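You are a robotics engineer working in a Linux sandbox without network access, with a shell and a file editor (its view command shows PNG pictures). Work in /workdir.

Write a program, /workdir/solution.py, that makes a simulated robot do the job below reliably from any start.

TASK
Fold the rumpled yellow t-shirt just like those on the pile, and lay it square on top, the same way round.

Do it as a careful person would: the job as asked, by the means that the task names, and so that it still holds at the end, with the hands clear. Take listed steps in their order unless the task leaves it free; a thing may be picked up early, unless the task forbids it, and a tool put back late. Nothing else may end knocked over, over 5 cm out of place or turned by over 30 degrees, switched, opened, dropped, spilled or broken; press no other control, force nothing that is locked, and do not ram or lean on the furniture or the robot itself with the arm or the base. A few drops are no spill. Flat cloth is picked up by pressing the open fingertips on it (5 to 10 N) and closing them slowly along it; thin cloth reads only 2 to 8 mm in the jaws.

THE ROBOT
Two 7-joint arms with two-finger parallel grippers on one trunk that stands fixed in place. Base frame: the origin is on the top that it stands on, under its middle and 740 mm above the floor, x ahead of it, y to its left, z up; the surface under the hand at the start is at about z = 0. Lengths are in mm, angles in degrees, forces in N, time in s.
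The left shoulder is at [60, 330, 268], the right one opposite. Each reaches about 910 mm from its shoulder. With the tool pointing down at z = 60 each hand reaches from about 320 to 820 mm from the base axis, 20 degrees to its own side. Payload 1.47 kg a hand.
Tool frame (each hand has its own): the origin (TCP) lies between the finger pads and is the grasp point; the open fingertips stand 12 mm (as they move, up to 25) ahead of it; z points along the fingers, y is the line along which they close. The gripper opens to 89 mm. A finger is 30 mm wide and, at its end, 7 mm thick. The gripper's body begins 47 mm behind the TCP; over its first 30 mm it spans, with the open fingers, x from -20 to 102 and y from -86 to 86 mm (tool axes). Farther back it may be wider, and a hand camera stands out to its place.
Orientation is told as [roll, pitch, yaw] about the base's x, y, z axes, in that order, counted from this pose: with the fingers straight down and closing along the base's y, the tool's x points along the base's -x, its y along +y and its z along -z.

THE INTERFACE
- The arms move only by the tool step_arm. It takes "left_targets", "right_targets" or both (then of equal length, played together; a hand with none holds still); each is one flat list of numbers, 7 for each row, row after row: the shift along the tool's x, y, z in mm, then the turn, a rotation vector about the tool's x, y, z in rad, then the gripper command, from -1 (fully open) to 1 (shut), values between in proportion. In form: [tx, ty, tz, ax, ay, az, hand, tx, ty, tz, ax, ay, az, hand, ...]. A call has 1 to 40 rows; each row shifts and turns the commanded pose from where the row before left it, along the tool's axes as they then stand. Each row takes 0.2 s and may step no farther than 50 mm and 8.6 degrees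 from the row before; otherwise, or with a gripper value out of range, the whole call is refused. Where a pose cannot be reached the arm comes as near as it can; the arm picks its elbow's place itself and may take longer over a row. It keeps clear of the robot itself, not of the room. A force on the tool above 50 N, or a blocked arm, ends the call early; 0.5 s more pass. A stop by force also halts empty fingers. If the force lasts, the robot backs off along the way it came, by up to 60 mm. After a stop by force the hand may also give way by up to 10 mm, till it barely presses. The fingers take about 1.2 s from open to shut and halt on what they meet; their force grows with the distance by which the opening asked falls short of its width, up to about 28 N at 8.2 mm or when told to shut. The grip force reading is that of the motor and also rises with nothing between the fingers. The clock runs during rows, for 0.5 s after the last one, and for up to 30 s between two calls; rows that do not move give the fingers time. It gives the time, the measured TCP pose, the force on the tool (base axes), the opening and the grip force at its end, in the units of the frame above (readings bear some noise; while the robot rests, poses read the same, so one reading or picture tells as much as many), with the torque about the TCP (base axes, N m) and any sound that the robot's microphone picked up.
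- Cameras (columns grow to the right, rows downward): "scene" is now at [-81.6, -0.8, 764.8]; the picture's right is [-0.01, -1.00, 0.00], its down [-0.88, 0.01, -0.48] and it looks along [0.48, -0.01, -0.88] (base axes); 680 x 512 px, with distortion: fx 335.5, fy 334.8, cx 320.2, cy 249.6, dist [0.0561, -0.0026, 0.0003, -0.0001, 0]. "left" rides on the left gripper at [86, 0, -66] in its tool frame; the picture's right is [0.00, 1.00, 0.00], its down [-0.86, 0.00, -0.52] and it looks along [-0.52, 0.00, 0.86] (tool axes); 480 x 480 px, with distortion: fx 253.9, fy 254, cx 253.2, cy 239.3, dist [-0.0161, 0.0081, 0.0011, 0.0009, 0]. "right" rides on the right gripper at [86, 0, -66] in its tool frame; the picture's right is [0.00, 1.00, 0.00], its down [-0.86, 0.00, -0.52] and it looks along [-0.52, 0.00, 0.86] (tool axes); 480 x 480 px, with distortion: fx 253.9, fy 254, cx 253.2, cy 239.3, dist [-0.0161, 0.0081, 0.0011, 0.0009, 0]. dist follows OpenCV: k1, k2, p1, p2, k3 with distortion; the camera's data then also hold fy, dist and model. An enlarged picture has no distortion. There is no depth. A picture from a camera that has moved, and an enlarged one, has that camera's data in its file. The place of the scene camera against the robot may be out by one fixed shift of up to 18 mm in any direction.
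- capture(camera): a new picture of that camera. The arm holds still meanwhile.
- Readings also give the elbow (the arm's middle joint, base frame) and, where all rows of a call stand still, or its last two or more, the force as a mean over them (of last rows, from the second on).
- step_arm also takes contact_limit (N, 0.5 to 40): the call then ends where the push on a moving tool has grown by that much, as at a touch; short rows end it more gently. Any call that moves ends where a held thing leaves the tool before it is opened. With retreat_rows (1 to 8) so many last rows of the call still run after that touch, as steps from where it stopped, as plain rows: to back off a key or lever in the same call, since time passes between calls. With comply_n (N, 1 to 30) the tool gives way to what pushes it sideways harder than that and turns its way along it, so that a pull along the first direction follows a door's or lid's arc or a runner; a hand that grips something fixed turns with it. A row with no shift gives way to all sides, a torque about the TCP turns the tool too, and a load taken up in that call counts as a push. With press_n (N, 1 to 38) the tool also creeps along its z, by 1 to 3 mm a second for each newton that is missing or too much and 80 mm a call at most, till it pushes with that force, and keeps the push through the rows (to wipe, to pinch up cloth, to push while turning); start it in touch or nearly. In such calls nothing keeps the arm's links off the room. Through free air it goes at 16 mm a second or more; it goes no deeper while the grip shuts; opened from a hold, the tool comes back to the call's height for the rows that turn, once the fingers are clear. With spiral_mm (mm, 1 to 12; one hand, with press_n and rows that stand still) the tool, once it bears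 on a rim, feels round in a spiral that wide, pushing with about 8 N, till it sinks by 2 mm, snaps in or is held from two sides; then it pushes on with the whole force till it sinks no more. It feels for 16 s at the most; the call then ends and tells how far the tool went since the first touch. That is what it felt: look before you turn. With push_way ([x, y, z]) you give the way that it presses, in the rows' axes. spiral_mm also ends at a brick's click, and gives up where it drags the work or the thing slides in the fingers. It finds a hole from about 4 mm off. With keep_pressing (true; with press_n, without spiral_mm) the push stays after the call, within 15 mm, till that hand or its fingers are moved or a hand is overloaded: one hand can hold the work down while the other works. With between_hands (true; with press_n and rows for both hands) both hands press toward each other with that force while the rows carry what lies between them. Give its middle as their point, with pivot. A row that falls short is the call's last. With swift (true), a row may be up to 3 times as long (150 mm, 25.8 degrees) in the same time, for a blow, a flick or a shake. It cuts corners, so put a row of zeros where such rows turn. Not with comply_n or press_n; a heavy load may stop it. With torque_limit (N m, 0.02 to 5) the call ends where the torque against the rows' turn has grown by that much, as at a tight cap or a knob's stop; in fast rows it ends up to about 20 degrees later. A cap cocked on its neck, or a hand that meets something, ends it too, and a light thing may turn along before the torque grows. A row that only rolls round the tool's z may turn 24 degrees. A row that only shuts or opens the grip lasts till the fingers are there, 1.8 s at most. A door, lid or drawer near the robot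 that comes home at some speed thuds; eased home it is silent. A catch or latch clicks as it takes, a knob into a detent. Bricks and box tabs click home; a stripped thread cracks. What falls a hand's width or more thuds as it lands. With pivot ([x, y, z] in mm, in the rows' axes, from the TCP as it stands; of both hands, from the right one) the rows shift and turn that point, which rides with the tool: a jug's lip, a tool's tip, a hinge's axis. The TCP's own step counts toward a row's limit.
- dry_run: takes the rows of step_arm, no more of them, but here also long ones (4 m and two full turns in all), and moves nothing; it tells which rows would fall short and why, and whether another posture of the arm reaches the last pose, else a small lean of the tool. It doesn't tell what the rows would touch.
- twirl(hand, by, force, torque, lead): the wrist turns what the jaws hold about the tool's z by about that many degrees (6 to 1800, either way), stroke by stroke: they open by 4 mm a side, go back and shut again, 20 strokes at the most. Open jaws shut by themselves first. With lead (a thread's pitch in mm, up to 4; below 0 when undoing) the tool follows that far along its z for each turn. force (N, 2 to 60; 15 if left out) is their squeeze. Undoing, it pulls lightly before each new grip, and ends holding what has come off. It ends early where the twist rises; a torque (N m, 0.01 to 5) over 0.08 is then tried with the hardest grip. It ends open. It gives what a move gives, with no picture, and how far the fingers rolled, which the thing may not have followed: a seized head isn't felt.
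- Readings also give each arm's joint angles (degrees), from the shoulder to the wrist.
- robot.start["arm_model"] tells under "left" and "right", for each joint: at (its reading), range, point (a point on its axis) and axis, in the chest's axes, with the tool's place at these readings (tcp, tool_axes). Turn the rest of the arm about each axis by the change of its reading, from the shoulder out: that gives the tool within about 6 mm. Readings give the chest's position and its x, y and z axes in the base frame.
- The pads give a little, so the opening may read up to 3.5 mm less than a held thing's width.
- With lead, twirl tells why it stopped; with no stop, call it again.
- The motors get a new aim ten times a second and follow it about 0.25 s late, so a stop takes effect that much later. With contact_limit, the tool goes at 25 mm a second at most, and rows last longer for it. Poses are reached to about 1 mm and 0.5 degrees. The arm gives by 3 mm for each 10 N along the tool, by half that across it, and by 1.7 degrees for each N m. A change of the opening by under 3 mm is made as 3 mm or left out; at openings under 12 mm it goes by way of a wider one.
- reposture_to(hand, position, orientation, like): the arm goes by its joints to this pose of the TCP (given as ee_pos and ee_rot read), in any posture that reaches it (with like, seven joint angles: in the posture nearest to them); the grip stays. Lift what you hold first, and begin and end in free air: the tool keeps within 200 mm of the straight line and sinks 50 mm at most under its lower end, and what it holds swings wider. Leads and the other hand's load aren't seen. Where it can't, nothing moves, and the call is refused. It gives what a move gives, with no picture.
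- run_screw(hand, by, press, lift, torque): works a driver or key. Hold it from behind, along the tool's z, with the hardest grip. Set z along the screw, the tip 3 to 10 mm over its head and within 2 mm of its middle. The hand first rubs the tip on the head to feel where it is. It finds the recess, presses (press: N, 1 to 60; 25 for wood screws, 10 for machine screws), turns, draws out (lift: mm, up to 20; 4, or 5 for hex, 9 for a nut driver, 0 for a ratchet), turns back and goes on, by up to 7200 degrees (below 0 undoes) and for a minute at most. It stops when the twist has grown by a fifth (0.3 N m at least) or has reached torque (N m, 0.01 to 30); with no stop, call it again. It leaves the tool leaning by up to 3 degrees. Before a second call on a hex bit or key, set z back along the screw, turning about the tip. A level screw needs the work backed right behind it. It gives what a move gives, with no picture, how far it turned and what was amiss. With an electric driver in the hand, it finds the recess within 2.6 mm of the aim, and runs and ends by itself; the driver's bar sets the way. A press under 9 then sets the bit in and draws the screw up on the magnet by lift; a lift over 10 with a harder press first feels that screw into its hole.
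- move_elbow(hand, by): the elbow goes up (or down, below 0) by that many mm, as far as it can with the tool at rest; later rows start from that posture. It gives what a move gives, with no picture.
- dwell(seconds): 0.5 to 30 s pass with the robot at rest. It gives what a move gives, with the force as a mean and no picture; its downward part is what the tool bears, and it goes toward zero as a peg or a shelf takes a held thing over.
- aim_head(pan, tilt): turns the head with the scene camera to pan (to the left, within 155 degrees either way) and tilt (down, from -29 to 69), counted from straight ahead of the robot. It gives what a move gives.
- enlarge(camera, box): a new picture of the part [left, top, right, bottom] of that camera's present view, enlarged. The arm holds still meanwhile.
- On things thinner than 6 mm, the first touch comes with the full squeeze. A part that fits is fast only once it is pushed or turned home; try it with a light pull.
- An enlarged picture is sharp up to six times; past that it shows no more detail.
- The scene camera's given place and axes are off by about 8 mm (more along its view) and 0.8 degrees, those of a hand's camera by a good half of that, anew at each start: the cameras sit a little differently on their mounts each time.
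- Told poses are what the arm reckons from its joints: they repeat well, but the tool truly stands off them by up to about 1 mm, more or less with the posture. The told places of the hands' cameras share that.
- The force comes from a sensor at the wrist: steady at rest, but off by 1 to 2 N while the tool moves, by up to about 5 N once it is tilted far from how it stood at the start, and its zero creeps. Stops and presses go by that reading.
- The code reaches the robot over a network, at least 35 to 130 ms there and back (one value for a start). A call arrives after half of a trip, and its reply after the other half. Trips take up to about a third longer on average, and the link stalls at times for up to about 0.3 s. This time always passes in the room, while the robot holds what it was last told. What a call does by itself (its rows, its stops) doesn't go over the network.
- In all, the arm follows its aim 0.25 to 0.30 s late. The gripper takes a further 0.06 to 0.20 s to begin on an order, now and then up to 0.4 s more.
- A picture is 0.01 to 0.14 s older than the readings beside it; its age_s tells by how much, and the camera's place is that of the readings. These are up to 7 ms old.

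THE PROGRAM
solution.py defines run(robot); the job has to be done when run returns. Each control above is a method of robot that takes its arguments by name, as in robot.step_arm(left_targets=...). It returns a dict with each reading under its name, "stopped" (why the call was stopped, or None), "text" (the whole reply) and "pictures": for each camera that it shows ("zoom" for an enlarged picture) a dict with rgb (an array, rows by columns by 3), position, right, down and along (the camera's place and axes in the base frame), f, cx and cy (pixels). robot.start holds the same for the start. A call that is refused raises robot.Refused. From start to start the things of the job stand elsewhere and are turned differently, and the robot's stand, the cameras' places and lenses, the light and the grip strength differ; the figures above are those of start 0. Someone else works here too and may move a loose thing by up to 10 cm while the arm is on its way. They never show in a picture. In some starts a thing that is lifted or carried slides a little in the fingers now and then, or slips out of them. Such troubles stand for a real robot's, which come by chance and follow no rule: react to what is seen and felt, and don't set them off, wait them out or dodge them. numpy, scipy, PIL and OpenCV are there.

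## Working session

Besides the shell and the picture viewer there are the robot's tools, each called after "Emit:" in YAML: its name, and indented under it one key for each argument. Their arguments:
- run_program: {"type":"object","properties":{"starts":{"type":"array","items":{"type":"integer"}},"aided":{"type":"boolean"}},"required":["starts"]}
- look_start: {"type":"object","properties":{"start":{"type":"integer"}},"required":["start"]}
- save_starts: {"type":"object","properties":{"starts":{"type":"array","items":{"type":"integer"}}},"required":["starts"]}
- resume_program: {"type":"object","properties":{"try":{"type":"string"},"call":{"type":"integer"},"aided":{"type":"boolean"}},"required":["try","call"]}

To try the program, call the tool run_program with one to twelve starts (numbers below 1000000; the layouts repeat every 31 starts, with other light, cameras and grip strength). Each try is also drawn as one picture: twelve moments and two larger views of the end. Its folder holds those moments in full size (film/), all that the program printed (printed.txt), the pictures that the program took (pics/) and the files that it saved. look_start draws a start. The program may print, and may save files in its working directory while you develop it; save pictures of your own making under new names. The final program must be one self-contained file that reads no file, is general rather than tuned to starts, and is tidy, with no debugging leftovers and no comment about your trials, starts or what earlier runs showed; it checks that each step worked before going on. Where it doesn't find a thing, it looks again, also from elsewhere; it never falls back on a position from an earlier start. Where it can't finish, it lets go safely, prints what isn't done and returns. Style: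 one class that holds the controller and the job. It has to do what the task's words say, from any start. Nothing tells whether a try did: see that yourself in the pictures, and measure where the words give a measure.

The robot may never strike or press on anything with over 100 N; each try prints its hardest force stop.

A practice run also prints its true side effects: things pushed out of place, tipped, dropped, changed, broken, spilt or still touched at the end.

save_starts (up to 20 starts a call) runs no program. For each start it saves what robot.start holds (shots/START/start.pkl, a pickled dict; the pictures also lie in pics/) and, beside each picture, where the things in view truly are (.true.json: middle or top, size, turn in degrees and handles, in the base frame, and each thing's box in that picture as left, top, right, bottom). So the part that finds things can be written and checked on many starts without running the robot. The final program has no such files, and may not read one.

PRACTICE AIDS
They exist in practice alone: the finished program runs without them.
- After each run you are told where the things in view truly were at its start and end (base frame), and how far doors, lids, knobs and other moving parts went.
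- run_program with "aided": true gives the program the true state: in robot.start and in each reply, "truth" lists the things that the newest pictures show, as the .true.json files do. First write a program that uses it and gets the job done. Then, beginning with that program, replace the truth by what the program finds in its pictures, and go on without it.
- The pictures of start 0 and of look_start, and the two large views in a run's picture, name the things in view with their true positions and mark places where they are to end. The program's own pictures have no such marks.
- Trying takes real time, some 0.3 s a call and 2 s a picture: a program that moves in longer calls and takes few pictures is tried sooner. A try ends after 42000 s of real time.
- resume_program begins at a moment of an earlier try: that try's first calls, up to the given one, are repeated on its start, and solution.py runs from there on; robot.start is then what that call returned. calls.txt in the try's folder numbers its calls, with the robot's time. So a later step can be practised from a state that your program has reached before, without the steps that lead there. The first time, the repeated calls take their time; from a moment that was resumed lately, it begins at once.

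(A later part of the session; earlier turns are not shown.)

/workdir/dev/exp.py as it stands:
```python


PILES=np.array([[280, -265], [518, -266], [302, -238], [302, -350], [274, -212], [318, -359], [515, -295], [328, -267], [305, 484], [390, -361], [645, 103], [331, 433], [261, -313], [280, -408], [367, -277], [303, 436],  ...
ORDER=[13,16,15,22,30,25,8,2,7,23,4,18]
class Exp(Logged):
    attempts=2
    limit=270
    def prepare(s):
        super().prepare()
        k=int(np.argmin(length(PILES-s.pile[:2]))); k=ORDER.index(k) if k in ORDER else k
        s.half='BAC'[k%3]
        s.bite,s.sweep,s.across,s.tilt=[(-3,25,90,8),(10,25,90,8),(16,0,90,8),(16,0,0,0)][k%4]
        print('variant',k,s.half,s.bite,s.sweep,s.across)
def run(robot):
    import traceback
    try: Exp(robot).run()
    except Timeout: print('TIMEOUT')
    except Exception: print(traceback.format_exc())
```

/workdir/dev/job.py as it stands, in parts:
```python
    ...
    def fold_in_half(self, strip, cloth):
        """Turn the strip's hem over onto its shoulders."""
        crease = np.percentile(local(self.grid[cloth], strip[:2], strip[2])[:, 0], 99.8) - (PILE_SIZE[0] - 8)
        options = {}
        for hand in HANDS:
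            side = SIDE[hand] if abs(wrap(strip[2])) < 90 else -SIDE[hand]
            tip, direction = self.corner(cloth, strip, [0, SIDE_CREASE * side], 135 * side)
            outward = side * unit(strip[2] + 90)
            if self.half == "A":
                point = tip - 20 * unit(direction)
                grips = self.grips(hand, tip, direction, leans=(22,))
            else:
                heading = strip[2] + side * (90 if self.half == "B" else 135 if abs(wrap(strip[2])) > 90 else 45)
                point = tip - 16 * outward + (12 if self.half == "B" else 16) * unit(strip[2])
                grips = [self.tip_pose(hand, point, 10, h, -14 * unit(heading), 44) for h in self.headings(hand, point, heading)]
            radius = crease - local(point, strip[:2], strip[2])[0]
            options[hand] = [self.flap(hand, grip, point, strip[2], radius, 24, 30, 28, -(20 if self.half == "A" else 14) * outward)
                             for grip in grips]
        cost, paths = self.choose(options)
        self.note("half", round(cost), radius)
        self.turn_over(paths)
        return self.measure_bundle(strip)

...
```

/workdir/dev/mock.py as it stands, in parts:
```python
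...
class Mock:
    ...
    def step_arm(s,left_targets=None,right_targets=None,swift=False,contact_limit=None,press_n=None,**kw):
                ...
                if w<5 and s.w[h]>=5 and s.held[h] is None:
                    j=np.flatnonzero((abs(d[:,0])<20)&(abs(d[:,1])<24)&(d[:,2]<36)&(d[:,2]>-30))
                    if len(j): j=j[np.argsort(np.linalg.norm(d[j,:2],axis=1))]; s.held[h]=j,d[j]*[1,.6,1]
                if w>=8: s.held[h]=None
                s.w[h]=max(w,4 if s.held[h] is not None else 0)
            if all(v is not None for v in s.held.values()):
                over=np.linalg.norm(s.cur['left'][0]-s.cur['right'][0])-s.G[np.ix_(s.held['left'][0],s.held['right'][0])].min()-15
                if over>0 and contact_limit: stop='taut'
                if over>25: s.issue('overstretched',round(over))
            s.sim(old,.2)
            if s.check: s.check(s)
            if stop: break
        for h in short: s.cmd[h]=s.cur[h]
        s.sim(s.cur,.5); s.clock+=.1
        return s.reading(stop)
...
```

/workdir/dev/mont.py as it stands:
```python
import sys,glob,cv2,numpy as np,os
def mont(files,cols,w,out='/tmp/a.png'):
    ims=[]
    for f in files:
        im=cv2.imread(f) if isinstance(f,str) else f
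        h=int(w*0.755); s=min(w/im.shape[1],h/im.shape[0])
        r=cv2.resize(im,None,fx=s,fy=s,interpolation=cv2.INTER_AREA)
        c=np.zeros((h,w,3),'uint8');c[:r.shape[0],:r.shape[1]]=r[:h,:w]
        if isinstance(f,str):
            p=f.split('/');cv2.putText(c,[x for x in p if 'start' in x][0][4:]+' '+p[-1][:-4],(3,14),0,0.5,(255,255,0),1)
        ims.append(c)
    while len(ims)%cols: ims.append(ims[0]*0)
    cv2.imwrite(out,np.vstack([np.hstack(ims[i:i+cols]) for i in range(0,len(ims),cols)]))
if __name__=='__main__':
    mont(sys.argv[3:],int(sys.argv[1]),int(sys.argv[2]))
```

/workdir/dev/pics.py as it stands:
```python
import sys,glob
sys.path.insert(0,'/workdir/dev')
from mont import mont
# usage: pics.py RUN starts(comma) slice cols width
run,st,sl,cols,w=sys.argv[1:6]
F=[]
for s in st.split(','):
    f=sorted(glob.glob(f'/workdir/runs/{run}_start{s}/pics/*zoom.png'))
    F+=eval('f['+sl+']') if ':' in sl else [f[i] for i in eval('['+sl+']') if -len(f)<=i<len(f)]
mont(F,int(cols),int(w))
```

```bash
cd /workdir/dev; sed -i 's/90 if self.half == "B" else 135 if abs(wrap(strip\[2\])) > 90 else 45/90 if self.half == "B" else 45/' job.py; sed -i 's/if over>25: s.issue/if over>75: s.issue/' mock.py; cat core.py job.py log.py exp.py > ../solution.py; python3 mock2.py 15 25 | cut -c1-200
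```

```text
== 15 clock 77 issues 0 [['side', '1', '67', '[array(['], ['side', '-1', '93', '[array(['], ['half', '81'], ['stack', 'left', '432', '[[407.']]
== 25 clock 80 issues 0 [['side', '1', '122', '[array(['], ['side', '-1', '26', '[array(['], ['half', '68'], ['stack', 'right', '486', '[[']]
```

Emit:
run_program:
  starts: [13,16,15,22,30,25,8,2,7,23,4,18]
  aided: true

```text
start 13: the program ran to its end; ended at 19 s after 13 calls; force stops 0; side effects: none; picture: runs/009_start13/film.png
truly, at the start (base frame, mm): daisy t-shirt middle [336.0, 34.0, 26.0], its own corners (two of the hem, then the upper outer ends) [[353.0, 28.0, 1.0], [318.0, 85.0, 1.0], [295.0, 120.0, 5.0], [403.0, -38.0, 1.0]], the middle of its top edge [332.0, 149.0, 1.0], 24% lying open; folded daisy t-shirt middle [280.0, -408.0, 52.0], turned -112.0 degrees; folded daisy t-shirt middle [285.0, -405.0, 31.0], turned -111.0 degrees; folded daisy t-shirt middle [277.0, -407.0, 10.0], turned -114.0 degrees
truly, at the end (base frame, mm): daisy t-shirt middle [336.0, 34.0, 26.0], its own corners (two of the hem, then the upper outer ends) [[353.0, 28.0, 1.0], [318.0, 85.0, 1.0], [295.0, 120.0, 5.0], [403.0, -38.0, 1.0]], the middle of its top edge [332.0, 149.0, 1.0], 24% lying open; folded daisy t-shirt middle [280.0, -408.0, 52.0], turned -112.0 degrees; folded daisy t-shirt middle [285.0, -405.0, 31.0], turned -111.0 degrees

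start 16: the program ran to its end; ended at 17 s after 13 calls; force stops 0; side effects: none; picture: runs/009_start16/film.png
truly, at the start (base frame, mm): daisy t-shirt middle [266.0, -58.0, 26.0], its own corners (two of the hem, then the upper outer ends) [[285.0, -58.0, 1.0], [232.0, -17.0, 1.0], [198.0, 8.0, 5.0], [355.0, -101.0, 1.0]], the middle of its top edge [222.0, 48.0, 1.0], 24% lying open; folded daisy t-shirt middle [301.0, -444.0, 52.0], turned -94.0 degrees; folded daisy t-shirt middle [307.0, -442.0, 31.0], turned -93.0 degrees; folded daisy t-shirt middle [301.0, -450.0, 10.0], turned -96.0 degrees
truly, at the end (base frame, mm): daisy t-shirt middle [266.0, -58.0, 26.0], its own corners (two of the hem, then the upper outer ends) [[285.0, -58.0, 1.0], [232.0, -17.0, 1.0], [198.0, 8.0, 5.0], [355.0, -101.0, 1.0]], the middle of its top edge [222.0, 48.0, 1.0], 24% lying open; folded daisy t-shirt middle [301.0, -444.0, 52.0], turned -94.0 degrees; folded daisy t-shirt middle [307.0, -442.0, 31.0], turned -93.0 degrees; folded daisy t-shirt middle [301.0, -450.0, 10.0], turned -96.0 degrees

start 15: the program ran to its end; ended at 275 s after 102 calls; force stops 0; side effects: kt tee is still touched; picture: runs/009_start15/film.png
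truly, at the start (base frame, mm): daisy t-shirt middle [237.0, 88.0, 26.0], its own corners (two of the hem, then the upper outer ends) [[221.0, 98.0, 1.0], [244.0, 35.0, 1.0], [259.0, -4.0, 5.0], [185.0, 172.0, 1.0]], the middle of its top edge [217.0, -25.0, 1.0], 24% lying open; folded daisy t-shirt middle [303.0, 436.0, 52.0], turned 107.0 degrees; folded daisy t-shirt middle [299.0, 430.0, 31.0], turned 109.0 degrees; folded daisy t-shirt middle [302.0, 435.0, 10.0], turned 106.0 degrees
truly, at the end (base frame, mm): daisy t-shirt middle [446.0, 54.0, 14.0], its own corners (two of the hem, then the upper outer ends) [[567.0, -5.0, 2.0], [363.0, -191.0, 13.0], [538.0, -47.0, 9.0], [415.0, 231.0, 1.0]], the middle of its top edge [461.0, 108.0, 29.0], 28% lying open; folded daisy t-shirt middle [299.0, 430.0, 31.0], turned 109.0 degrees; folded daisy t-shirt middle [303.0, 436.0, 52.0], turned 107.0 degrees; folded daisy t-shirt middle [302.0, 435.0, 10.0], turned 106.0 degrees

start 22: the program ran to its end; ended at 262 s after 104 calls; force stops 0; side effects: none; picture: runs/009_start22/film.png
truly, at the start (base frame, mm): daisy t-shirt middle [226.0, 0.0, 26.0], its own corners (two of the hem, then the upper outer ends) [[244.0, -5.0, 1.0], [205.0, 49.0, 1.0], [179.0, 82.0, 5.0], [299.0, -67.0, 1.0]], the middle of its top edge [214.0, 114.0, 1.0], 24% lying open; folded daisy t-shirt middle [283.0, -331.0, 52.0], turned -72.0 degrees; folded daisy t-shirt middle [287.0, -325.0, 31.0], turned -70.0 degrees; folded daisy t-shirt middle [284.0, -330.0, 10.0], turned -73.0 degrees
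truly, at the end (base frame, mm): daisy t-shirt middle [352.0, 10.0, 7.0], its own corners (two of the hem, then the upper outer ends) [[141.0, -111.0, 13.0], [189.0, 139.0, 34.0], [475.0, 136.0, 18.0], [441.0, -125.0, 1.0]], the middle of its top edge [542.0, 27.0, 5.0], 75% lying open; folded daisy t-shirt middle [283.0, -331.0, 52.0], turned -72.0 degrees; folded daisy t-shirt middle [287.0, -325.0, 31.0], turned -70.0 degrees; folded daisy t-shirt middle [284.0, -330.0, 10.0], turned -73.0 degrees

start 30: the program ran to its end; ended at 274 s after 101 calls; force stops 0; side effects: kt tee is still touched; picture: runs/009_start30/film.png
truly, at the start (base frame, mm): daisy t-shirt middle [351.0, 123.0, 26.0], its own corners (two of the hem, then the upper outer ends) [[370.0, 122.0, 1.0], [320.0, 166.0, 1.0], [288.0, 194.0, 5.0], [436.0, 73.0, 1.0]], the middle of its top edge [316.0, 232.0, 1.0], 24% lying open; folded daisy t-shirt middle [367.0, -325.0, 52.0], turned -63.0 degrees; folded daisy t-shirt middle [369.0, -323.0, 31.0], turned -61.0 degrees; folded daisy t-shirt middle [368.0, -331.0, 10.0], turned -64.0 degrees
truly, at the end (base frame, mm): daisy t-shirt middle [374.0, 109.0, 23.0], its own corners (two of the hem, then the upper outer ends) [[324.0, 176.0, 97.0], [346.0, 48.0, 72.0], [320.0, 71.0, 9.0], [362.0, 140.0, 9.0]], the middle of its top edge [253.0, 135.0, 11.0], 22% lying open; folded daisy t-shirt middle [369.0, -323.0, 31.0], turned -61.0 degrees; folded daisy t-shirt middle [367.0, -325.0, 52.0], turned -63.0 degrees; folded daisy t-shirt middle [368.0, -331.0, 10.0], turned -64.0 degrees

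start 25: the program ran to its end; ended at 272 s after 103 calls; force stops 0; side effects: kt tee is still touched; picture: runs/009_start25/film.png
truly, at the start (base frame, mm): daisy t-shirt middle [323.0, -15.0, 26.0], its own corners (two of the hem, then the upper outer ends) [[339.0, -26.0, 1.0], [322.0, 39.0, 1.0], [311.0, 80.0, 5.0], [366.0, -104.0, 1.0]], the middle of its top edge [355.0, 96.0, 1.0], 24% lying open; folded daisy t-shirt middle [331.0, -249.0, 52.0], turned -77.0 degrees; folded daisy t-shirt middle [337.0, -240.0, 31.0], turned -75.0 degrees; folded daisy t-shirt middle [333.0, -245.0, 10.0], turned -78.0 degrees
truly, at the end (base frame, mm): daisy t-shirt middle [434.0, 89.0, 7.0], its own corners (two of the hem, then the upper outer ends) [[208.0, -40.0, 9.0], [237.0, 248.0, 5.0], [527.0, 219.0, 1.0], [509.0, -81.0, 1.0]], the middle of its top edge [635.0, 92.0, 6.0], 80% lying open; folded daisy t-shirt middle [337.0, -240.0, 31.0], turned -75.0 degrees; folded daisy t-shirt middle [333.0, -245.0, 10.0], turned -78.0 degrees; folded daisy t-shirt middle [331.0, -249.0, 52.0], turned -77.0 degrees

start 8: the program ran to its end; ended at 260 s after 96 calls; force stops 0; side effects: none; picture: runs/009_start8/film.png
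truly, at the start (base frame, mm): daisy t-shirt middle [329.0, 126.0, 26.0], its own corners (two of the hem, then the upper outer ends) [[310.0, 126.0, 1.0], [361.0, 83.0, 1.0], [393.0, 56.0, 5.0], [243.0, 174.0, 1.0]], the middle of its top edge [367.0, 17.0, 1.0], 24% lying open; folded daisy t-shirt middle [305.0, 484.0, 52.0], turned 111.0 degrees; folded daisy t-shirt middle [302.0, 481.0, 31.0], turned 112.0 degrees; folded daisy t-shirt middle [304.0, 486.0, 10.0], turned 110.0 degrees
truly, at the end (base frame, mm): daisy t-shirt middle [435.0, 4.0, 6.0], its own corners (two of the hem, then the upper outer ends) [[653.0, 149.0, 2.0], [648.0, -162.0, 9.0], [329.0, -141.0, 1.0], [333.0, 161.0, 1.0]], the middle of its top edge [242.0, 13.0, 2.0], 87% lying open; folded daisy t-shirt middle [305.0, 484.0, 52.0], turned 111.0 degrees; folded daisy t-shirt middle [302.0, 481.0, 31.0], turned 112.0 degrees; folded daisy t-shirt middle [304.0, 486.0, 10.0], turned 110.0 degrees

start 2: the program ran to its end; ended at 134 s after 55 calls; force stops 0; side effects: none; picture: runs/009_start2/film.png
truly, at the start (base frame, mm): daisy t-shirt middle [269.0, 144.0, 26.0], its own corners (two of the hem, then the upper outer ends) [[285.0, 133.0, 1.0], [268.0, 198.0, 1.0], [257.0, 239.0, 5.0], [312.0, 55.0, 1.0]], the middle of its top edge [301.0, 255.0, 1.0], 24% lying open; folded daisy t-shirt middle [302.0, -238.0, 52.0], turned -59.0 degrees; folded daisy t-shirt middle [303.0, -235.0, 31.0], turned -58.0 degrees; folded daisy t-shirt middle [302.0, -244.0, 10.0], turned -61.0 degrees
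truly, at the end (base frame, mm): daisy t-shirt middle [369.0, 67.0, 8.0], its own corners (two of the hem, then the upper outer ends) [[210.0, -60.0, 16.0], [252.0, 210.0, 16.0], [391.0, 183.0, 1.0], [494.0, -45.0, 21.0]], the middle of its top edge [561.0, 87.0, 8.0], 62% lying open; folded daisy t-shirt middle [302.0, -238.0, 52.0], turned -59.0 degrees; folded daisy t-shirt middle [303.0, -235.0, 31.0], turned -58.0 degrees; folded daisy t-shirt middle [302.0, -244.0, 10.0], turned -61.0 degrees

start 7: the program ran to its end; ended at 267 s after 107 calls; force stops 0; side effects: none; picture: runs/009_start7/film.png
truly, at the start (base frame, mm): daisy t-shirt middle [272.0, 58.0, 26.0], its own corners (two of the hem, then the upper outer ends) [[289.0, 50.0, 1.0], [260.0, 110.0, 1.0], [242.0, 148.0, 5.0], [331.0, -21.0, 1.0]], the middle of its top edge [282.0, 173.0, 1.0], 24% lying open; folded daisy t-shirt middle [328.0, -267.0, 52.0], turned -109.0 degrees; folded daisy t-shirt middle [334.0, -266.0, 31.0], turned -108.0 degrees; folded daisy t-shirt middle [326.0, -268.0, 10.0], turned -110.0 degrees
truly, at the end (base frame, mm): daisy t-shirt middle [380.0, 53.0, 8.0], its own corners (two of the hem, then the upper outer ends) [[269.0, -46.0, 32.0], [277.0, 222.0, 13.0], [537.0, 204.0, 6.0], [448.0, -99.0, 19.0]], the middle of its top edge [566.0, -10.0, 2.0], 61% lying open; folded daisy t-shirt middle [328.0, -267.0, 52.0], turned -109.0 degrees; folded daisy t-shirt middle [334.0, -266.0, 31.0], turned -108.0 degrees; folded daisy t-shirt middle [326.0, -268.0, 10.0], turned -110.0 degrees

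start 23: the program ran to its end; ended at 237 s after 96 calls; force stops 0; side effects: none; picture: runs/009_start23/film.png
truly, at the start (base frame, mm): daisy t-shirt middle [347.0, -109.0, 26.0], its own corners (two of the hem, then the upper outer ends) [[330.0, -103.0, 1.0], [365.0, -159.0, 1.0], [387.0, -195.0, 5.0], [280.0, -37.0, 1.0]], the middle of its top edge [350.0, -224.0, 1.0], 24% lying open; folded daisy t-shirt middle [379.0, 208.0, 52.0], turned 73.0 degrees; folded daisy t-shirt middle [374.0, 208.0, 31.0], turned 74.0 degrees; folded daisy t-shirt middle [381.0, 210.0, 10.0], turned 71.0 degrees
truly, at the end (base frame, mm): daisy t-shirt middle [452.0, -125.0, 5.0], its own corners (two of the hem, then the upper outer ends) [[309.0, -338.0, 22.0], [253.0, -83.0, 10.0], [465.0, 68.0, 2.0], [631.0, -312.0, 12.0]], the middle of its top edge [630.0, -53.0, 2.0], 83% lying open; folded daisy t-shirt middle [379.0, 208.0, 52.0], turned 73.0 degrees; folded daisy t-shirt middle [374.0, 208.0, 31.0], turned 74.0 degrees; folded daisy t-shirt middle [381.0, 210.0, 10.0], turned 71.0 degrees

start 4: the program ran to its end; ended at 270 s after 99 calls; force stops 0; side effects: kt tee is still touched; picture: runs/009_start4/film.png
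truly, at the start (base frame, mm): daisy t-shirt middle [327.0, 125.0, 26.0], its own corners (two of the hem, then the upper outer ends) [[345.0, 122.0, 1.0], [300.0, 171.0, 1.0], [270.0, 201.0, 5.0], [407.0, 68.0, 1.0]], the middle of its top edge [300.0, 237.0, 1.0], 24% lying open; folded daisy t-shirt middle [274.0, -212.0, 52.0], turned -94.0 degrees; folded daisy t-shirt middle [280.0, -210.0, 31.0], turned -93.0 degrees; folded daisy t-shirt middle [274.0, -218.0, 10.0], turned -96.0 degrees
truly, at the end (base frame, mm): daisy t-shirt middle [371.0, 270.0, 10.0], its own corners (two of the hem, then the upper outer ends) [[243.0, 43.0, 14.0], [489.0, 80.0, 2.0], [468.0, 295.0, 1.0], [429.0, 299.0, 13.0]], the middle of its top edge [339.0, 460.0, 12.0], 52% lying open; folded daisy t-shirt middle [280.0, -210.0, 31.0], turned -93.0 degrees; folded daisy t-shirt middle [274.0, -212.0, 52.0], turned -94.0 degrees; folded daisy t-shirt middle [274.0, -218.0, 10.0], turned -96.0 degrees

start 18: the program ran to its end; ended at 270 s after 101 calls; force stops 0; side effects: kt tee is still touched; picture: runs/009_start18/film.png
truly, at the start (base frame, mm): daisy t-shirt middle [238.0, 64.0, 26.0], its own corners (two of the hem, then the upper outer ends) [[255.0, 55.0, 1.0], [229.0, 117.0, 1.0], [212.0, 155.0, 5.0], [294.0, -17.0, 1.0]], the middle of its top edge [253.0, 178.0, 1.0], 24% lying open; folded daisy t-shirt middle [320.0, -341.0, 52.0], turned -60.0 degrees; folded daisy t-shirt middle [321.0, -339.0, 31.0], turned -59.0 degrees; folded daisy t-shirt middle [320.0, -347.0, 10.0], turned -62.0 degrees
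truly, at the end (base frame, mm): daisy t-shirt middle [432.0, 49.0, 302.0], its own corners (two of the hem, then the upper outer ends) [[470.0, 216.0, 501.0], [412.0, -114.0, 506.0], [432.0, -102.0, 169.0], [481.0, 183.0, 171.0]], the middle of its top edge [423.0, 52.0, 108.0], 12% lying open
```

```bash
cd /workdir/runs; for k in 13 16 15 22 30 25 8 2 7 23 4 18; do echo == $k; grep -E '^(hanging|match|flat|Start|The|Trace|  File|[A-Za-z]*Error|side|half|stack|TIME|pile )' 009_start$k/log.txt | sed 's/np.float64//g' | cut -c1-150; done
```

```text
== 13
The shirt is not folded on the pile: the pile is not in sight.
== 16
The shirt is not folded on the pile: the pile is not in sight.
== 15
pile [306.8 440.  198.1] 0.87 daisy [351. 452.]
pile [305.7 439.3 197.9] 0.87 daisy [350. 451.]
hanging 439 237.0 0
match [ 431.  175. -113.] 418 {'hem': 1, 'sleeve': 0, 'cuff': 1, 'any': 1} {'left': (-0.423946826873987), 'right': (395.38870667893093)}
hanging 437 306.0 0
match [188. 194. -46.] 322 {'hem': 0, 'sleeve': 1, 'cuff': 0, 'any': 1} {'left': (80.5412513604358), 'right': (391.48706246624283)}
hanging 317 429.0 4734
match [ 506.  -38. -185.] 215 {'hem': 1, 'sleeve': 0, 'cuff': 0, 'any': 1} {'left': (327.50486205702083), 'right': (300.40914112620914)}
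hanging 529 291.0 0
Starting over: the hands do not hold the hem's corners.
hanging 497 288.0 0
match [ 206. -180.   48.] 461 {'hem': 0, 'sleeve': 1, 'cuff': 1, 'any': 1} {'left': (393.19535443420943), 'right': (32.7213021352493)}
hanging 443 345.0 0
match [ 159. -140.   42.] 353 {'hem': 0, 'sleeve': 1, 'cuff': 0, 'any': 1} {'left': (330.49636893632606), 'right': (35.47477571661046)}
hanging 520 252.0 0
match [ 460. -145.  138.] 163 {'hem': 0, 'sleeve': 0, 'cuff': 0, 'any': 1} {'left': (305.04405404755914), 'right': (-35.58369960483588)}
hanging 368 315.0 0
match [  19. -182.   40.] 199 {'hem': 0, 'sleeve': 1, 'cuff': 0, 'any': 1} {'left': (387.5016258909537), 'right': (152.92015630606193)}
hanging 527 228.0 0
match [ 477. -148.  139.] 187 {'hem': 1, 'sleeve': 0, 'cuff': 0, 'any': 1} {'left': (311.7036691316935), 'right': (-29.567650523803678)}
TIMEOUT
== 22
pile [ 284.5 -332.2   19.5] 0.84 daisy [ 240. -345.]
pile [ 283.5 -333.4   18.9] 0.83 daisy [ 239. -346.]
hanging 464 225.0 0
match [ 481.  285. -106.] 505 {'hem': 1, 'sleeve': 0, 'cuff': 1, 'any': 1} {'left': (-4.856597407030872), 'right': (409.41204285992944)}
hanging 452 309.0 0
match [ 379.  229. -121.] 451 {'hem': 1, 'sleeve': 0, 'cuff': 0, 'any': 1} {'left': (-7.690085803711959), 'right': (408.9778390117916)}
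hanging 294 453.0 3006
flat [153. -17.  10.] -177 0.816 0.0
hanging 276 423.0 5292
flat [154.  16.   3.] 368 0.988 0.0
Starting over: the shirt does not lie flat.
hanging 544 270.0 36
match [92. 12. 29.] 554 {'hem': 0, 'sleeve': 1, 'cuff': 1, 'any': 1} {'left': (370.6418102658729), 'right': (34.626004438317594)}
hanging 526 342.0 0
match [518.  75. 171.] 693 {'hem': 2, 'sleeve': 0, 'cuff': 0, 'any': 1} {'left': (295.94596106221485), 'right': (304.4093636164291)}
hanging 311 438.0 5004
flat [144.  12.   6.] 319 0.919 0.0
hanging 286 381.0 5670
flat [172.   6.  -0.] 212 0.915 0.0
Starting over: the shirt does not lie flat.
The shirt is not folded on the pile: the shirt could not be folded.
== 30
pile [ 365.3 -323.    27.8] 0.91 daisy [ 325. -343.]
pile [ 362.9 -328.    26.7] 0.9 daisy [ 324. -344.]
hanging 459 243.0 0
match [ 388.  284. -116.] 464 {'hem': 1, 'sleeve': 0, 'cuff': 1, 'any': 1} {'left': (3.1028655820224884), 'right': (408.92257846817495)}
hanging 448 315.0 0
match [ 388.  268. -109.] 454 {'hem': 1, 'sleeve': 0, 'cuff': 1, 'any': 1} {'left': (-11.717244455100548), 'right': (408.446017681279)}
hanging 304 441.0 2538
flat [237. -61.  10.] 3 0.865 0.0
hanging 260 357.0 1773
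Starting over: the hands do not hold the hem's corners.
hanging 524 306.0 0
match [126.  -6.  37.] 581 {'hem': 0, 'sleeve': 1, 'cuff': 1, 'any': 1} {'left': (355.05264742247107), 'right': (39.08782753110607)}
hanging 527 333.0 0
match [547. 164. 187.] 663 {'hem': 2, 'sleeve': 0, 'cuff': 0, 'any': 1} {'left': (247.8957488567915), 'right': (316.5027450262772)}
hanging 316 456.0 0
flat [669.  98. 175.] 739 0.997 0.0
side 1 47 [array([ -3., 147.]), array([349., 191.])]
side -1 200 [array([   3., -156.]), array([ 339., -188.])]
half 221 182.4414092042799
TIMEOUT
== 25
pile [ 327.4 -251.5   12.1] 0.89 daisy [ 286. -257.]
pile [ 326.5 -251.6   12.6] 0.88 daisy [ 285. -258.]
hanging 396 258.0 0
match [ 394.  337. -114.] 363 {'hem': 1, 'sleeve': 0, 'cuff': 1, 'any': 1} {'left': (34.81892705022022), 'right': (392.07808264322284)}
hanging 445 297.0 0
match [ 398.  336. -110.] 448 {'hem': 1, 'sleeve': 0, 'cuff': 0, 'any': 1} {'left': (-12.325958861163741), 'right': (398.81036073094157)}
hanging 329 429.0 3006
flat [244. 134. -16.] 122 0.947 0.0
hanging 282 441.0 4239
flat [250. 111. -10.] 144 0.979 0.0
Starting over: the shirt does not lie flat.
hanging 508 261.0 0
match [92. 53. 36.] 564 {'hem': 0, 'sleeve': 1, 'cuff': 1, 'any': 1} {'left': (358.70696711280925), 'right': (61.49876401403522)}
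hanging 518 351.0 0
match [531. 206. 180.] 612 {'hem': 2, 'sleeve': 0, 'cuff': 0, 'any': 1} {'left': (300.7053108410906), 'right': (300.1530884845947)}
hanging 340 456.0 5040
flat [231. 159.  -7.] 294 0.94 0.0
hanging 289 390.0 3249
flat [224. 109.  -4.] 625 1.0 0.0
Starting over: the shirt does not lie flat.
TIMEOUT
== 8
pile [306.5 487.  202. ] 0.84 daisy [349. 501.]
pile [305.  486.6 201.9] 0.84 daisy [348. 501.]
hanging 446 228.0 0
match [440. -41. 154.] 339 {'hem': 2, 'sleeve': 0, 'cuff': 0, 'any': 1} {'left': (278.8188799520322), 'right': (86.16415819364617)}
hanging 323 450.0 0
flat [642.  -7. 172.] 279 0.823 0.0
hanging 333 453.0 0
flat [638.  -3. 172.] 194 0.824 0.0
Starting over: the shirt does not lie flat.
hanging 539 315.0 0
match [ 217. -151.   40.] 610 {'hem': 0, 'sleeve': 1, 'cuff': 1, 'any': 1} {'left': (370.8682875635109), 'right': (30.120128516708448)}
hanging 532 339.0 0
match [628.  32. 186.] 766 {'hem': 2, 'sleeve': 0, 'cuff': 0, 'any': 1} {'left': (261.40143023162835), 'right': (319.59099889649866)}
hanging 316 471.0 0
flat [644.   0. 173.] 693 0.997 0.0
hanging 310 447.0 0
flat [652.  -4. 178.] 691 0.983 0.0
Starting over: the shirt does not lie flat.
The shirt is not folded on the pile: the shirt could not be folded.
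== 2
pile [ 300.2 -236.3   32.2] 0.89 daisy [ 262. -260.]
pile [ 297.5 -241.8   30.3] 0.9 daisy [ 261. -260.]
Starting over: a hand did not get to its place.
hanging 465 228.0 0
match [ 356.  382. -117.] 476 {'hem': 1, 'sleeve': 0, 'cuff': 0, 'any': 1} {'left': (4.953139673734775), 'right': (413.659458059441)}
hanging 452 294.0 0
match [ 404.  341. -121.] 431 {'hem': 1, 'sleeve': 0, 'cuff': 0, 'any': 1} {'left': (-11.151213016920643), 'right': (407.0423677546099)}
hanging 313 447.0 5139
Starting over: a hand did not get to its place.
The shirt is not folded on the pile: the shirt could not be folded.
== 7
pile [ 327.1 -259.7  344.9] 0.8 daisy [ 285. -250.]
pile [ 322.6 -265.1  340.5] 0.86 daisy [ 285. -250.]
hanging 424 234.0 0
match [ 505.  339. -112.] 400 {'hem': 1, 'sleeve': 0, 'cuff': 1, 'any': 1} {'left': (23.546577001815585), 'right': (412.2453571960214)}
hanging 454 309.0 0
match [ 384.  370. -109.] 444 {'hem': 1, 'sleeve': 0, 'cuff': 0, 'any': 1} {'left': (-16.88425857417682), 'right': (409.76822682296427)}
hanging 321 441.0 6102
flat [233. 103. -17.] -35 0.87 0.0
hanging 270 327.0 6138
Starting over: the hands do not hold the hem's corners.
hanging 468 225.0 0
match [ 515.  241. -151.] 385 {'hem': 1, 'sleeve': 0, 'cuff': 0, 'any': 1} {'left': (37.823712574464054), 'right': (266.58370703773545)}
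hanging 299 429.0 18
match [172.  81.  34.] 136 {'hem': 0, 'sleeve': 0, 'cuff': 0, 'any': 1} {'left': (197.28367072691583), 'right': (-5.398172204452024)}
hanging 443 348.0 0
match [523. 142. 167.] 288 {'hem': 1, 'sleeve': 0, 'cuff': 0, 'any': 1} {'left': (235.399165609796), 'right': (211.11954481552308)}
hanging 312 372.0 5985
flat [229. 117. -14.] -148 0.754 0.0
hanging 270 372.0 2880
flat [223.  74. -10.] 28 0.818 0.0
Starting over: the shirt does not lie flat.
The shirt is not folded on the pile: the shirt could not be folded.
== 23
pile [383.  211.  161.7] 0.9 daisy [424. 195.]
pile [380.5 209.5 162.8] 0.92 daisy [423. 194.]
hanging 464 318.0 0
match [ 515. -237.  175.] 575 {'hem': 2, 'sleeve': 0, 'cuff': 0, 'any': 1} {'left': (293.279443798158), 'right': (252.76629057788625)}
hanging 307 435.0 3240
flat [ 271. -221.    4.] 261 0.921 0.0
hanging 297 375.0 4032
flat [ 244. -181.    6.] 360 0.927 0.0
Starting over: the shirt does not lie flat.
hanging 496 237.0 0
match [  67. -374.   43.] 432 {'hem': 0, 'sleeve': 1, 'cuff': 1, 'any': 1} {'left': (394.82467701514656), 'right': (62.30844460740186)}
hanging 468 351.0 0
match [ 549. -179. -181.] 484 {'hem': 2, 'sleeve': 0, 'cuff': 0, 'any': 1} {'left': (308.71064387271537), 'right': (301.60242909086156)}
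hanging 281 414.0 3096
flat [ 286. -208.   14.] 96 0.914 0.0
hanging 281 426.0 6345
flat [ 274. -179.   15.] 294 0.956 0.0
Starting over: the shirt does not lie flat.
The shirt is not folded on the pile: the shirt could not be folded.
== 4
pile [ 268.5 -212.   354.7] 0.86 daisy [ 227. -206.]
pile [ 267.7 -212.   355.1] 0.88 daisy [ 227. -207.]
hanging 466 255.0 0
match [ 415.  403. -115.] 446 {'hem': 1, 'sleeve': 0, 'cuff': 0, 'any': 1} {'left': (-3.070816545520323), 'right': (415.08499154533234)}
hanging 461 300.0 0
match [ 373.  395. -109.] 444 {'hem': 1, 'sleeve': 0, 'cuff': 1, 'any': 1} {'left': (-19.72854920504612), 'right': (409.8614449446275)}
hanging 319 456.0 5337
flat [218. 143. -20.] 197 0.937 0.0
hanging 293 393.0 5400
flat [181. 139. -26.] 280 0.895 0.0
Starting over: the shirt does not lie flat.
hanging 497 243.0 0
match [ 380.  429. -129.] 131 {'hem': 0, 'sleeve': 0, 'cuff': 0, 'any': 1} {'left': (13.084794991838741), 'right': (392.3523579787352)}
hanging 422 312.0 0
match [356.  -6. 105.] 472 {'hem': 0, 'sleeve': 1, 'cuff': 0, 'any': 1} {'left': (439.86175808258474), 'right': (37.57719712900396)}
hanging 301 483.0 1395
match [213. -93.  59.] 30 {'hem': 0, 'sleeve': 0, 'cuff': 0, 'any': 1} {'left': (444.2170733456379), 'right': (148.01484880473214)}
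hanging 487 315.0 0
match [104. 104.  32.] 306 {'hem': 0, 'sleeve': 1, 'cuff': 0, 'any': 1} {'left': (394.2430411123026), 'right': (66.51056981782642)}
TIMEOUT
== 18
pile [ 318.2 -345.1   29.8] 0.91 daisy [ 280. -363.]
pile [ 317.8 -346.1   29.5] 0.91 daisy [ 280. -364.]
hanging 438 273.0 0
match [382. -65. 121.] 348 {'hem': 1, 'sleeve': 0, 'cuff': 1, 'any': 1} {'left': (375.6428567533002), 'right': (9.575362220732472)}
hanging 427 300.0 0
match [ 309.  292. -139.] 138 {'hem': 0, 'sleeve': 0, 'cuff': 0, 'any': 1} {'left': (13.371216675696452), 'right': (289.49664972755903)}
hanging 280 453.0 27
match [ 40. -38.  27.] 116 {'hem': 0, 'sleeve': 0, 'cuff': 0, 'any': 1} {'left': (175.0926450549758), 'right': (52.32355222304934)}
hanging 432 345.0 6669
match [ 222. -128.   79.] 293 {'hem': 0, 'sleeve': 1, 'cuff': 1, 'any': 1} {'left': (409.3766250341148), 'right': (-15.327059423555745)}
hanging 544 267.0 0
match [30. 51. 24.] 326 {'hem': 0, 'sleeve': 1, 'cuff': 0, 'any': 1} {'left': (355.53694983878404), 'right': (131.0926333220393)}
Starting over: the shirt's hem did not come free.
hanging 502 279.0 0
match [54. 24. 20.] 391 {'hem': 0, 'sleeve': 1, 'cuff': 0, 'any': 1} {'left': (353.5241941210253), 'right': (106.12236078654946)}
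hanging 512 342.0 0
match [ 509.   90. -183.] 625 {'hem': 2, 'sleeve': 0, 'cuff': 0, 'any': 1} {'left': (247.5138668327864), 'right': (309.9039967435713)}
hanging 300 450.0 72
flat [584.  40. 182.] 670 0.995 0.0
TIMEOUT
```

```bash
cd /workdir; cat runs/009_start13/log.txt | cut -c1-200; python3 dev/pics.py 009 8 4: 6 330
```

```text
t=10.9 {'swift': True} rows=5 
     l [420, 230, 150, -18, 33, -81, 0] at [419.9, 229.8, 149.0] miss 1.0 F [-0.4, 0.1, -0.1] w 0.0 22.3 q [90, -25, -115, 153, 76, 66, -110]
     r [420, -230, 150, 18, 33, 81, 0] at [419.9, -229.5, 149.6] miss 0.6 F [-4.4, 0.0, 1.2] w 0.0 23.0 q [43, 28, -68, 153, 96, 111, -113]
zoom ([[353.0, 28.0, 1.0], [318.0, 85.0, 1.0], [295.0, 120.0, 5.0], [403.0, -38.0, 1.0]], [332.0, 149.0, 1.0], 0.24)
fingertip left 0.9859246 3 -4
fingertip right 0.97777045 1 3
t=12.6 {'swift': True} rows=2 
     l [325, 125, 140, -13, 30, -86, 0] at [324.1, 125.4, 139.5] miss 1.1 F [0.1, -0.2, 0.0] w 0.0 22.0 q [115, 34, -114, 164, 92, 95, -74]
     r [325, -125, 140, 13, 30, 86, 0] at [324.8, -124.7, 139.8] miss 0.4 F [-3.1, 0.3, 0.9] w 0.0 23.0 q [114, 36, -113, 164, 93, 96, -74]
zoom ([[353.0, 28.0, 1.0], [318.0, 85.0, 1.0], [295.0, 120.0, 5.0], [403.0, -38.0, 1.0]], [332.0, 149.0, 1.0], 0.24)
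fingertip left 0.8728845 1 -2
fingertip right 0.8563412 0 5
t=14.9 {'swift': True} rows=2 
     l [430, 90, 130, -21, 27, -91, 0] at [428.6, 89.9, 128.7] miss 1.9 F [-0.4, -0.4, -0.3] w 0.0 22.2 q [56, 37, -52, 150, 122, 117, -109]
     r [430, -90, 130, 21, 27, 91, 0] at [429.0, -89.5, 128.8] miss 1.6 F [-4.7, 0.2, 0.9] w 0.0 22.6 q [58, 39, -54, 151, 123, 118, -108]
zoom ([[353.0, 28.0, 1.0], [318.0, 85.0, 1.0], [295.0, 120.0, 5.0], [403.0, -38.0, 1.0]], [332.0, 149.0, 1.0], 0.24)
fingertip left 0.9691902 2 -4
fingertip right 0.9675807 1 3
calibration [ 0.6  0.3 -0.2  0.8 -2.2  0.4  1.5 -1.8  0.7 -0.5 -0.7  0.4  0.4 -0.2
 -0.  -0.3  0.5  0. ] [ 3.765e+00 -1.807e+00 -3.300e-02 -3.000e-03  5.000e-03  0.000e+00]
t=18.3 {'swift': True} rows=6 
     l [370, 340, 330, 0, 0, 0, 50] at [370.7, 339.6, 328.9] miss 1.4 F [-0.1, 0.0, 0.1] w 49.6 0.1 q [100, 60, -136, 127, 38, 102, -45]
     r [370, -340, 330, 0, 0, 0, 50] at [370.0, -338.5, 329.0] miss 1.8 F [0.1, -0.4, -0.1] w 49.6 0.1 q [98, 62, -136, 126, 40, 104, -47]
edge 0.0 24 454.5
edge 90.0 41 721.5
edge 180.0 336 346.5
edge 270.0 383 649.5
The shirt is not folded on the pile: the pile is not in sight.
```

View /tmp/a.png

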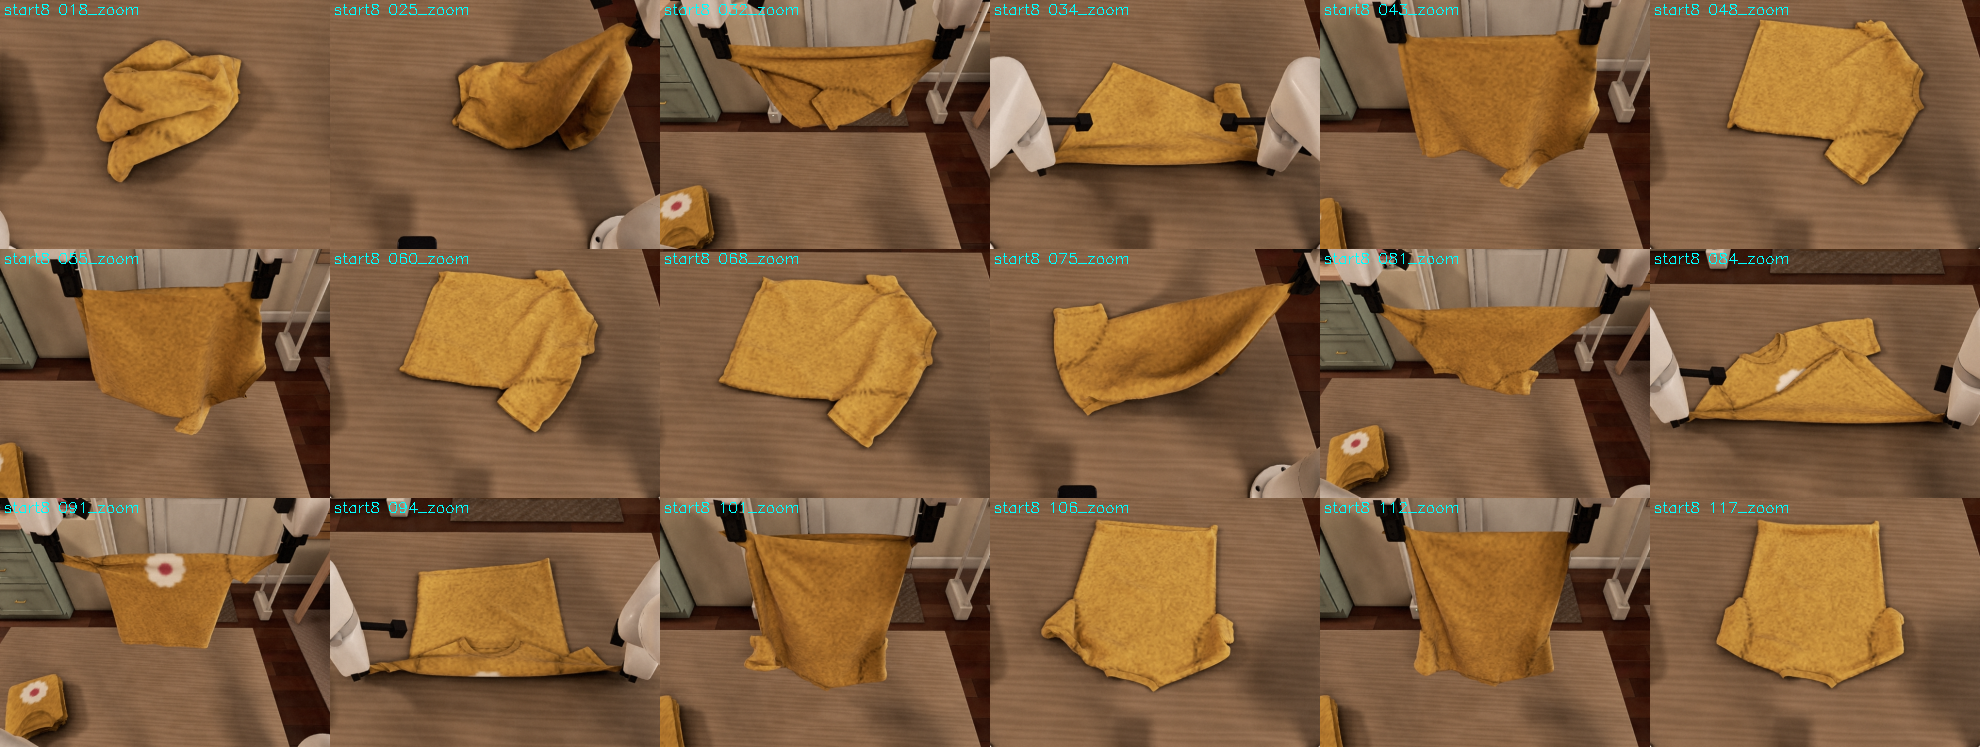

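```bash
cd /workdir; python3 dev/pics.py 009 22,30,25,4,7 6,7,8,9,10,11,12,13 8 250; cp /tmp/a.png /tmp/b.png; python3 dev/pics.py 009 22,30,25,4,7,23 10,11,12,13 4 480; grep -E -A3 '^hanging (294|276)' runs/009_start22/log.txt | cut -c1-200
```

```text
hanging 294 453.0 3006
place [172.   0.   0.] 436 [ 37.  44. 267.  40. 107.  32.  40. 107.  32. 165.]
t=102.3 {'swift': True} rows=27 
     l [186, 143, 36, 94, 0, 0, 0] at [185.6, 145.0, 36.4] miss 2.3 F [0.0, -2.0, 0.4] w 3.2 28.0 q [40, -26, 24, 178, 22, 27, 136]
--
hanging 276 423.0 5292
place [172.   0.   0.] 436 [ 37.  44. 267.  40. 107.  32.  40. 107.  32. 165.]
t=129.7 {'swift': True} rows=27 
     l [186, 134, 36, -50, 0, 0, 0] at [185.9, 135.1, 36.9] miss 1.7 F [0.3, -1.7, 0.4] w 4.0 28.2 q [78, -24, -29, 176, -25, 28, 23]
```

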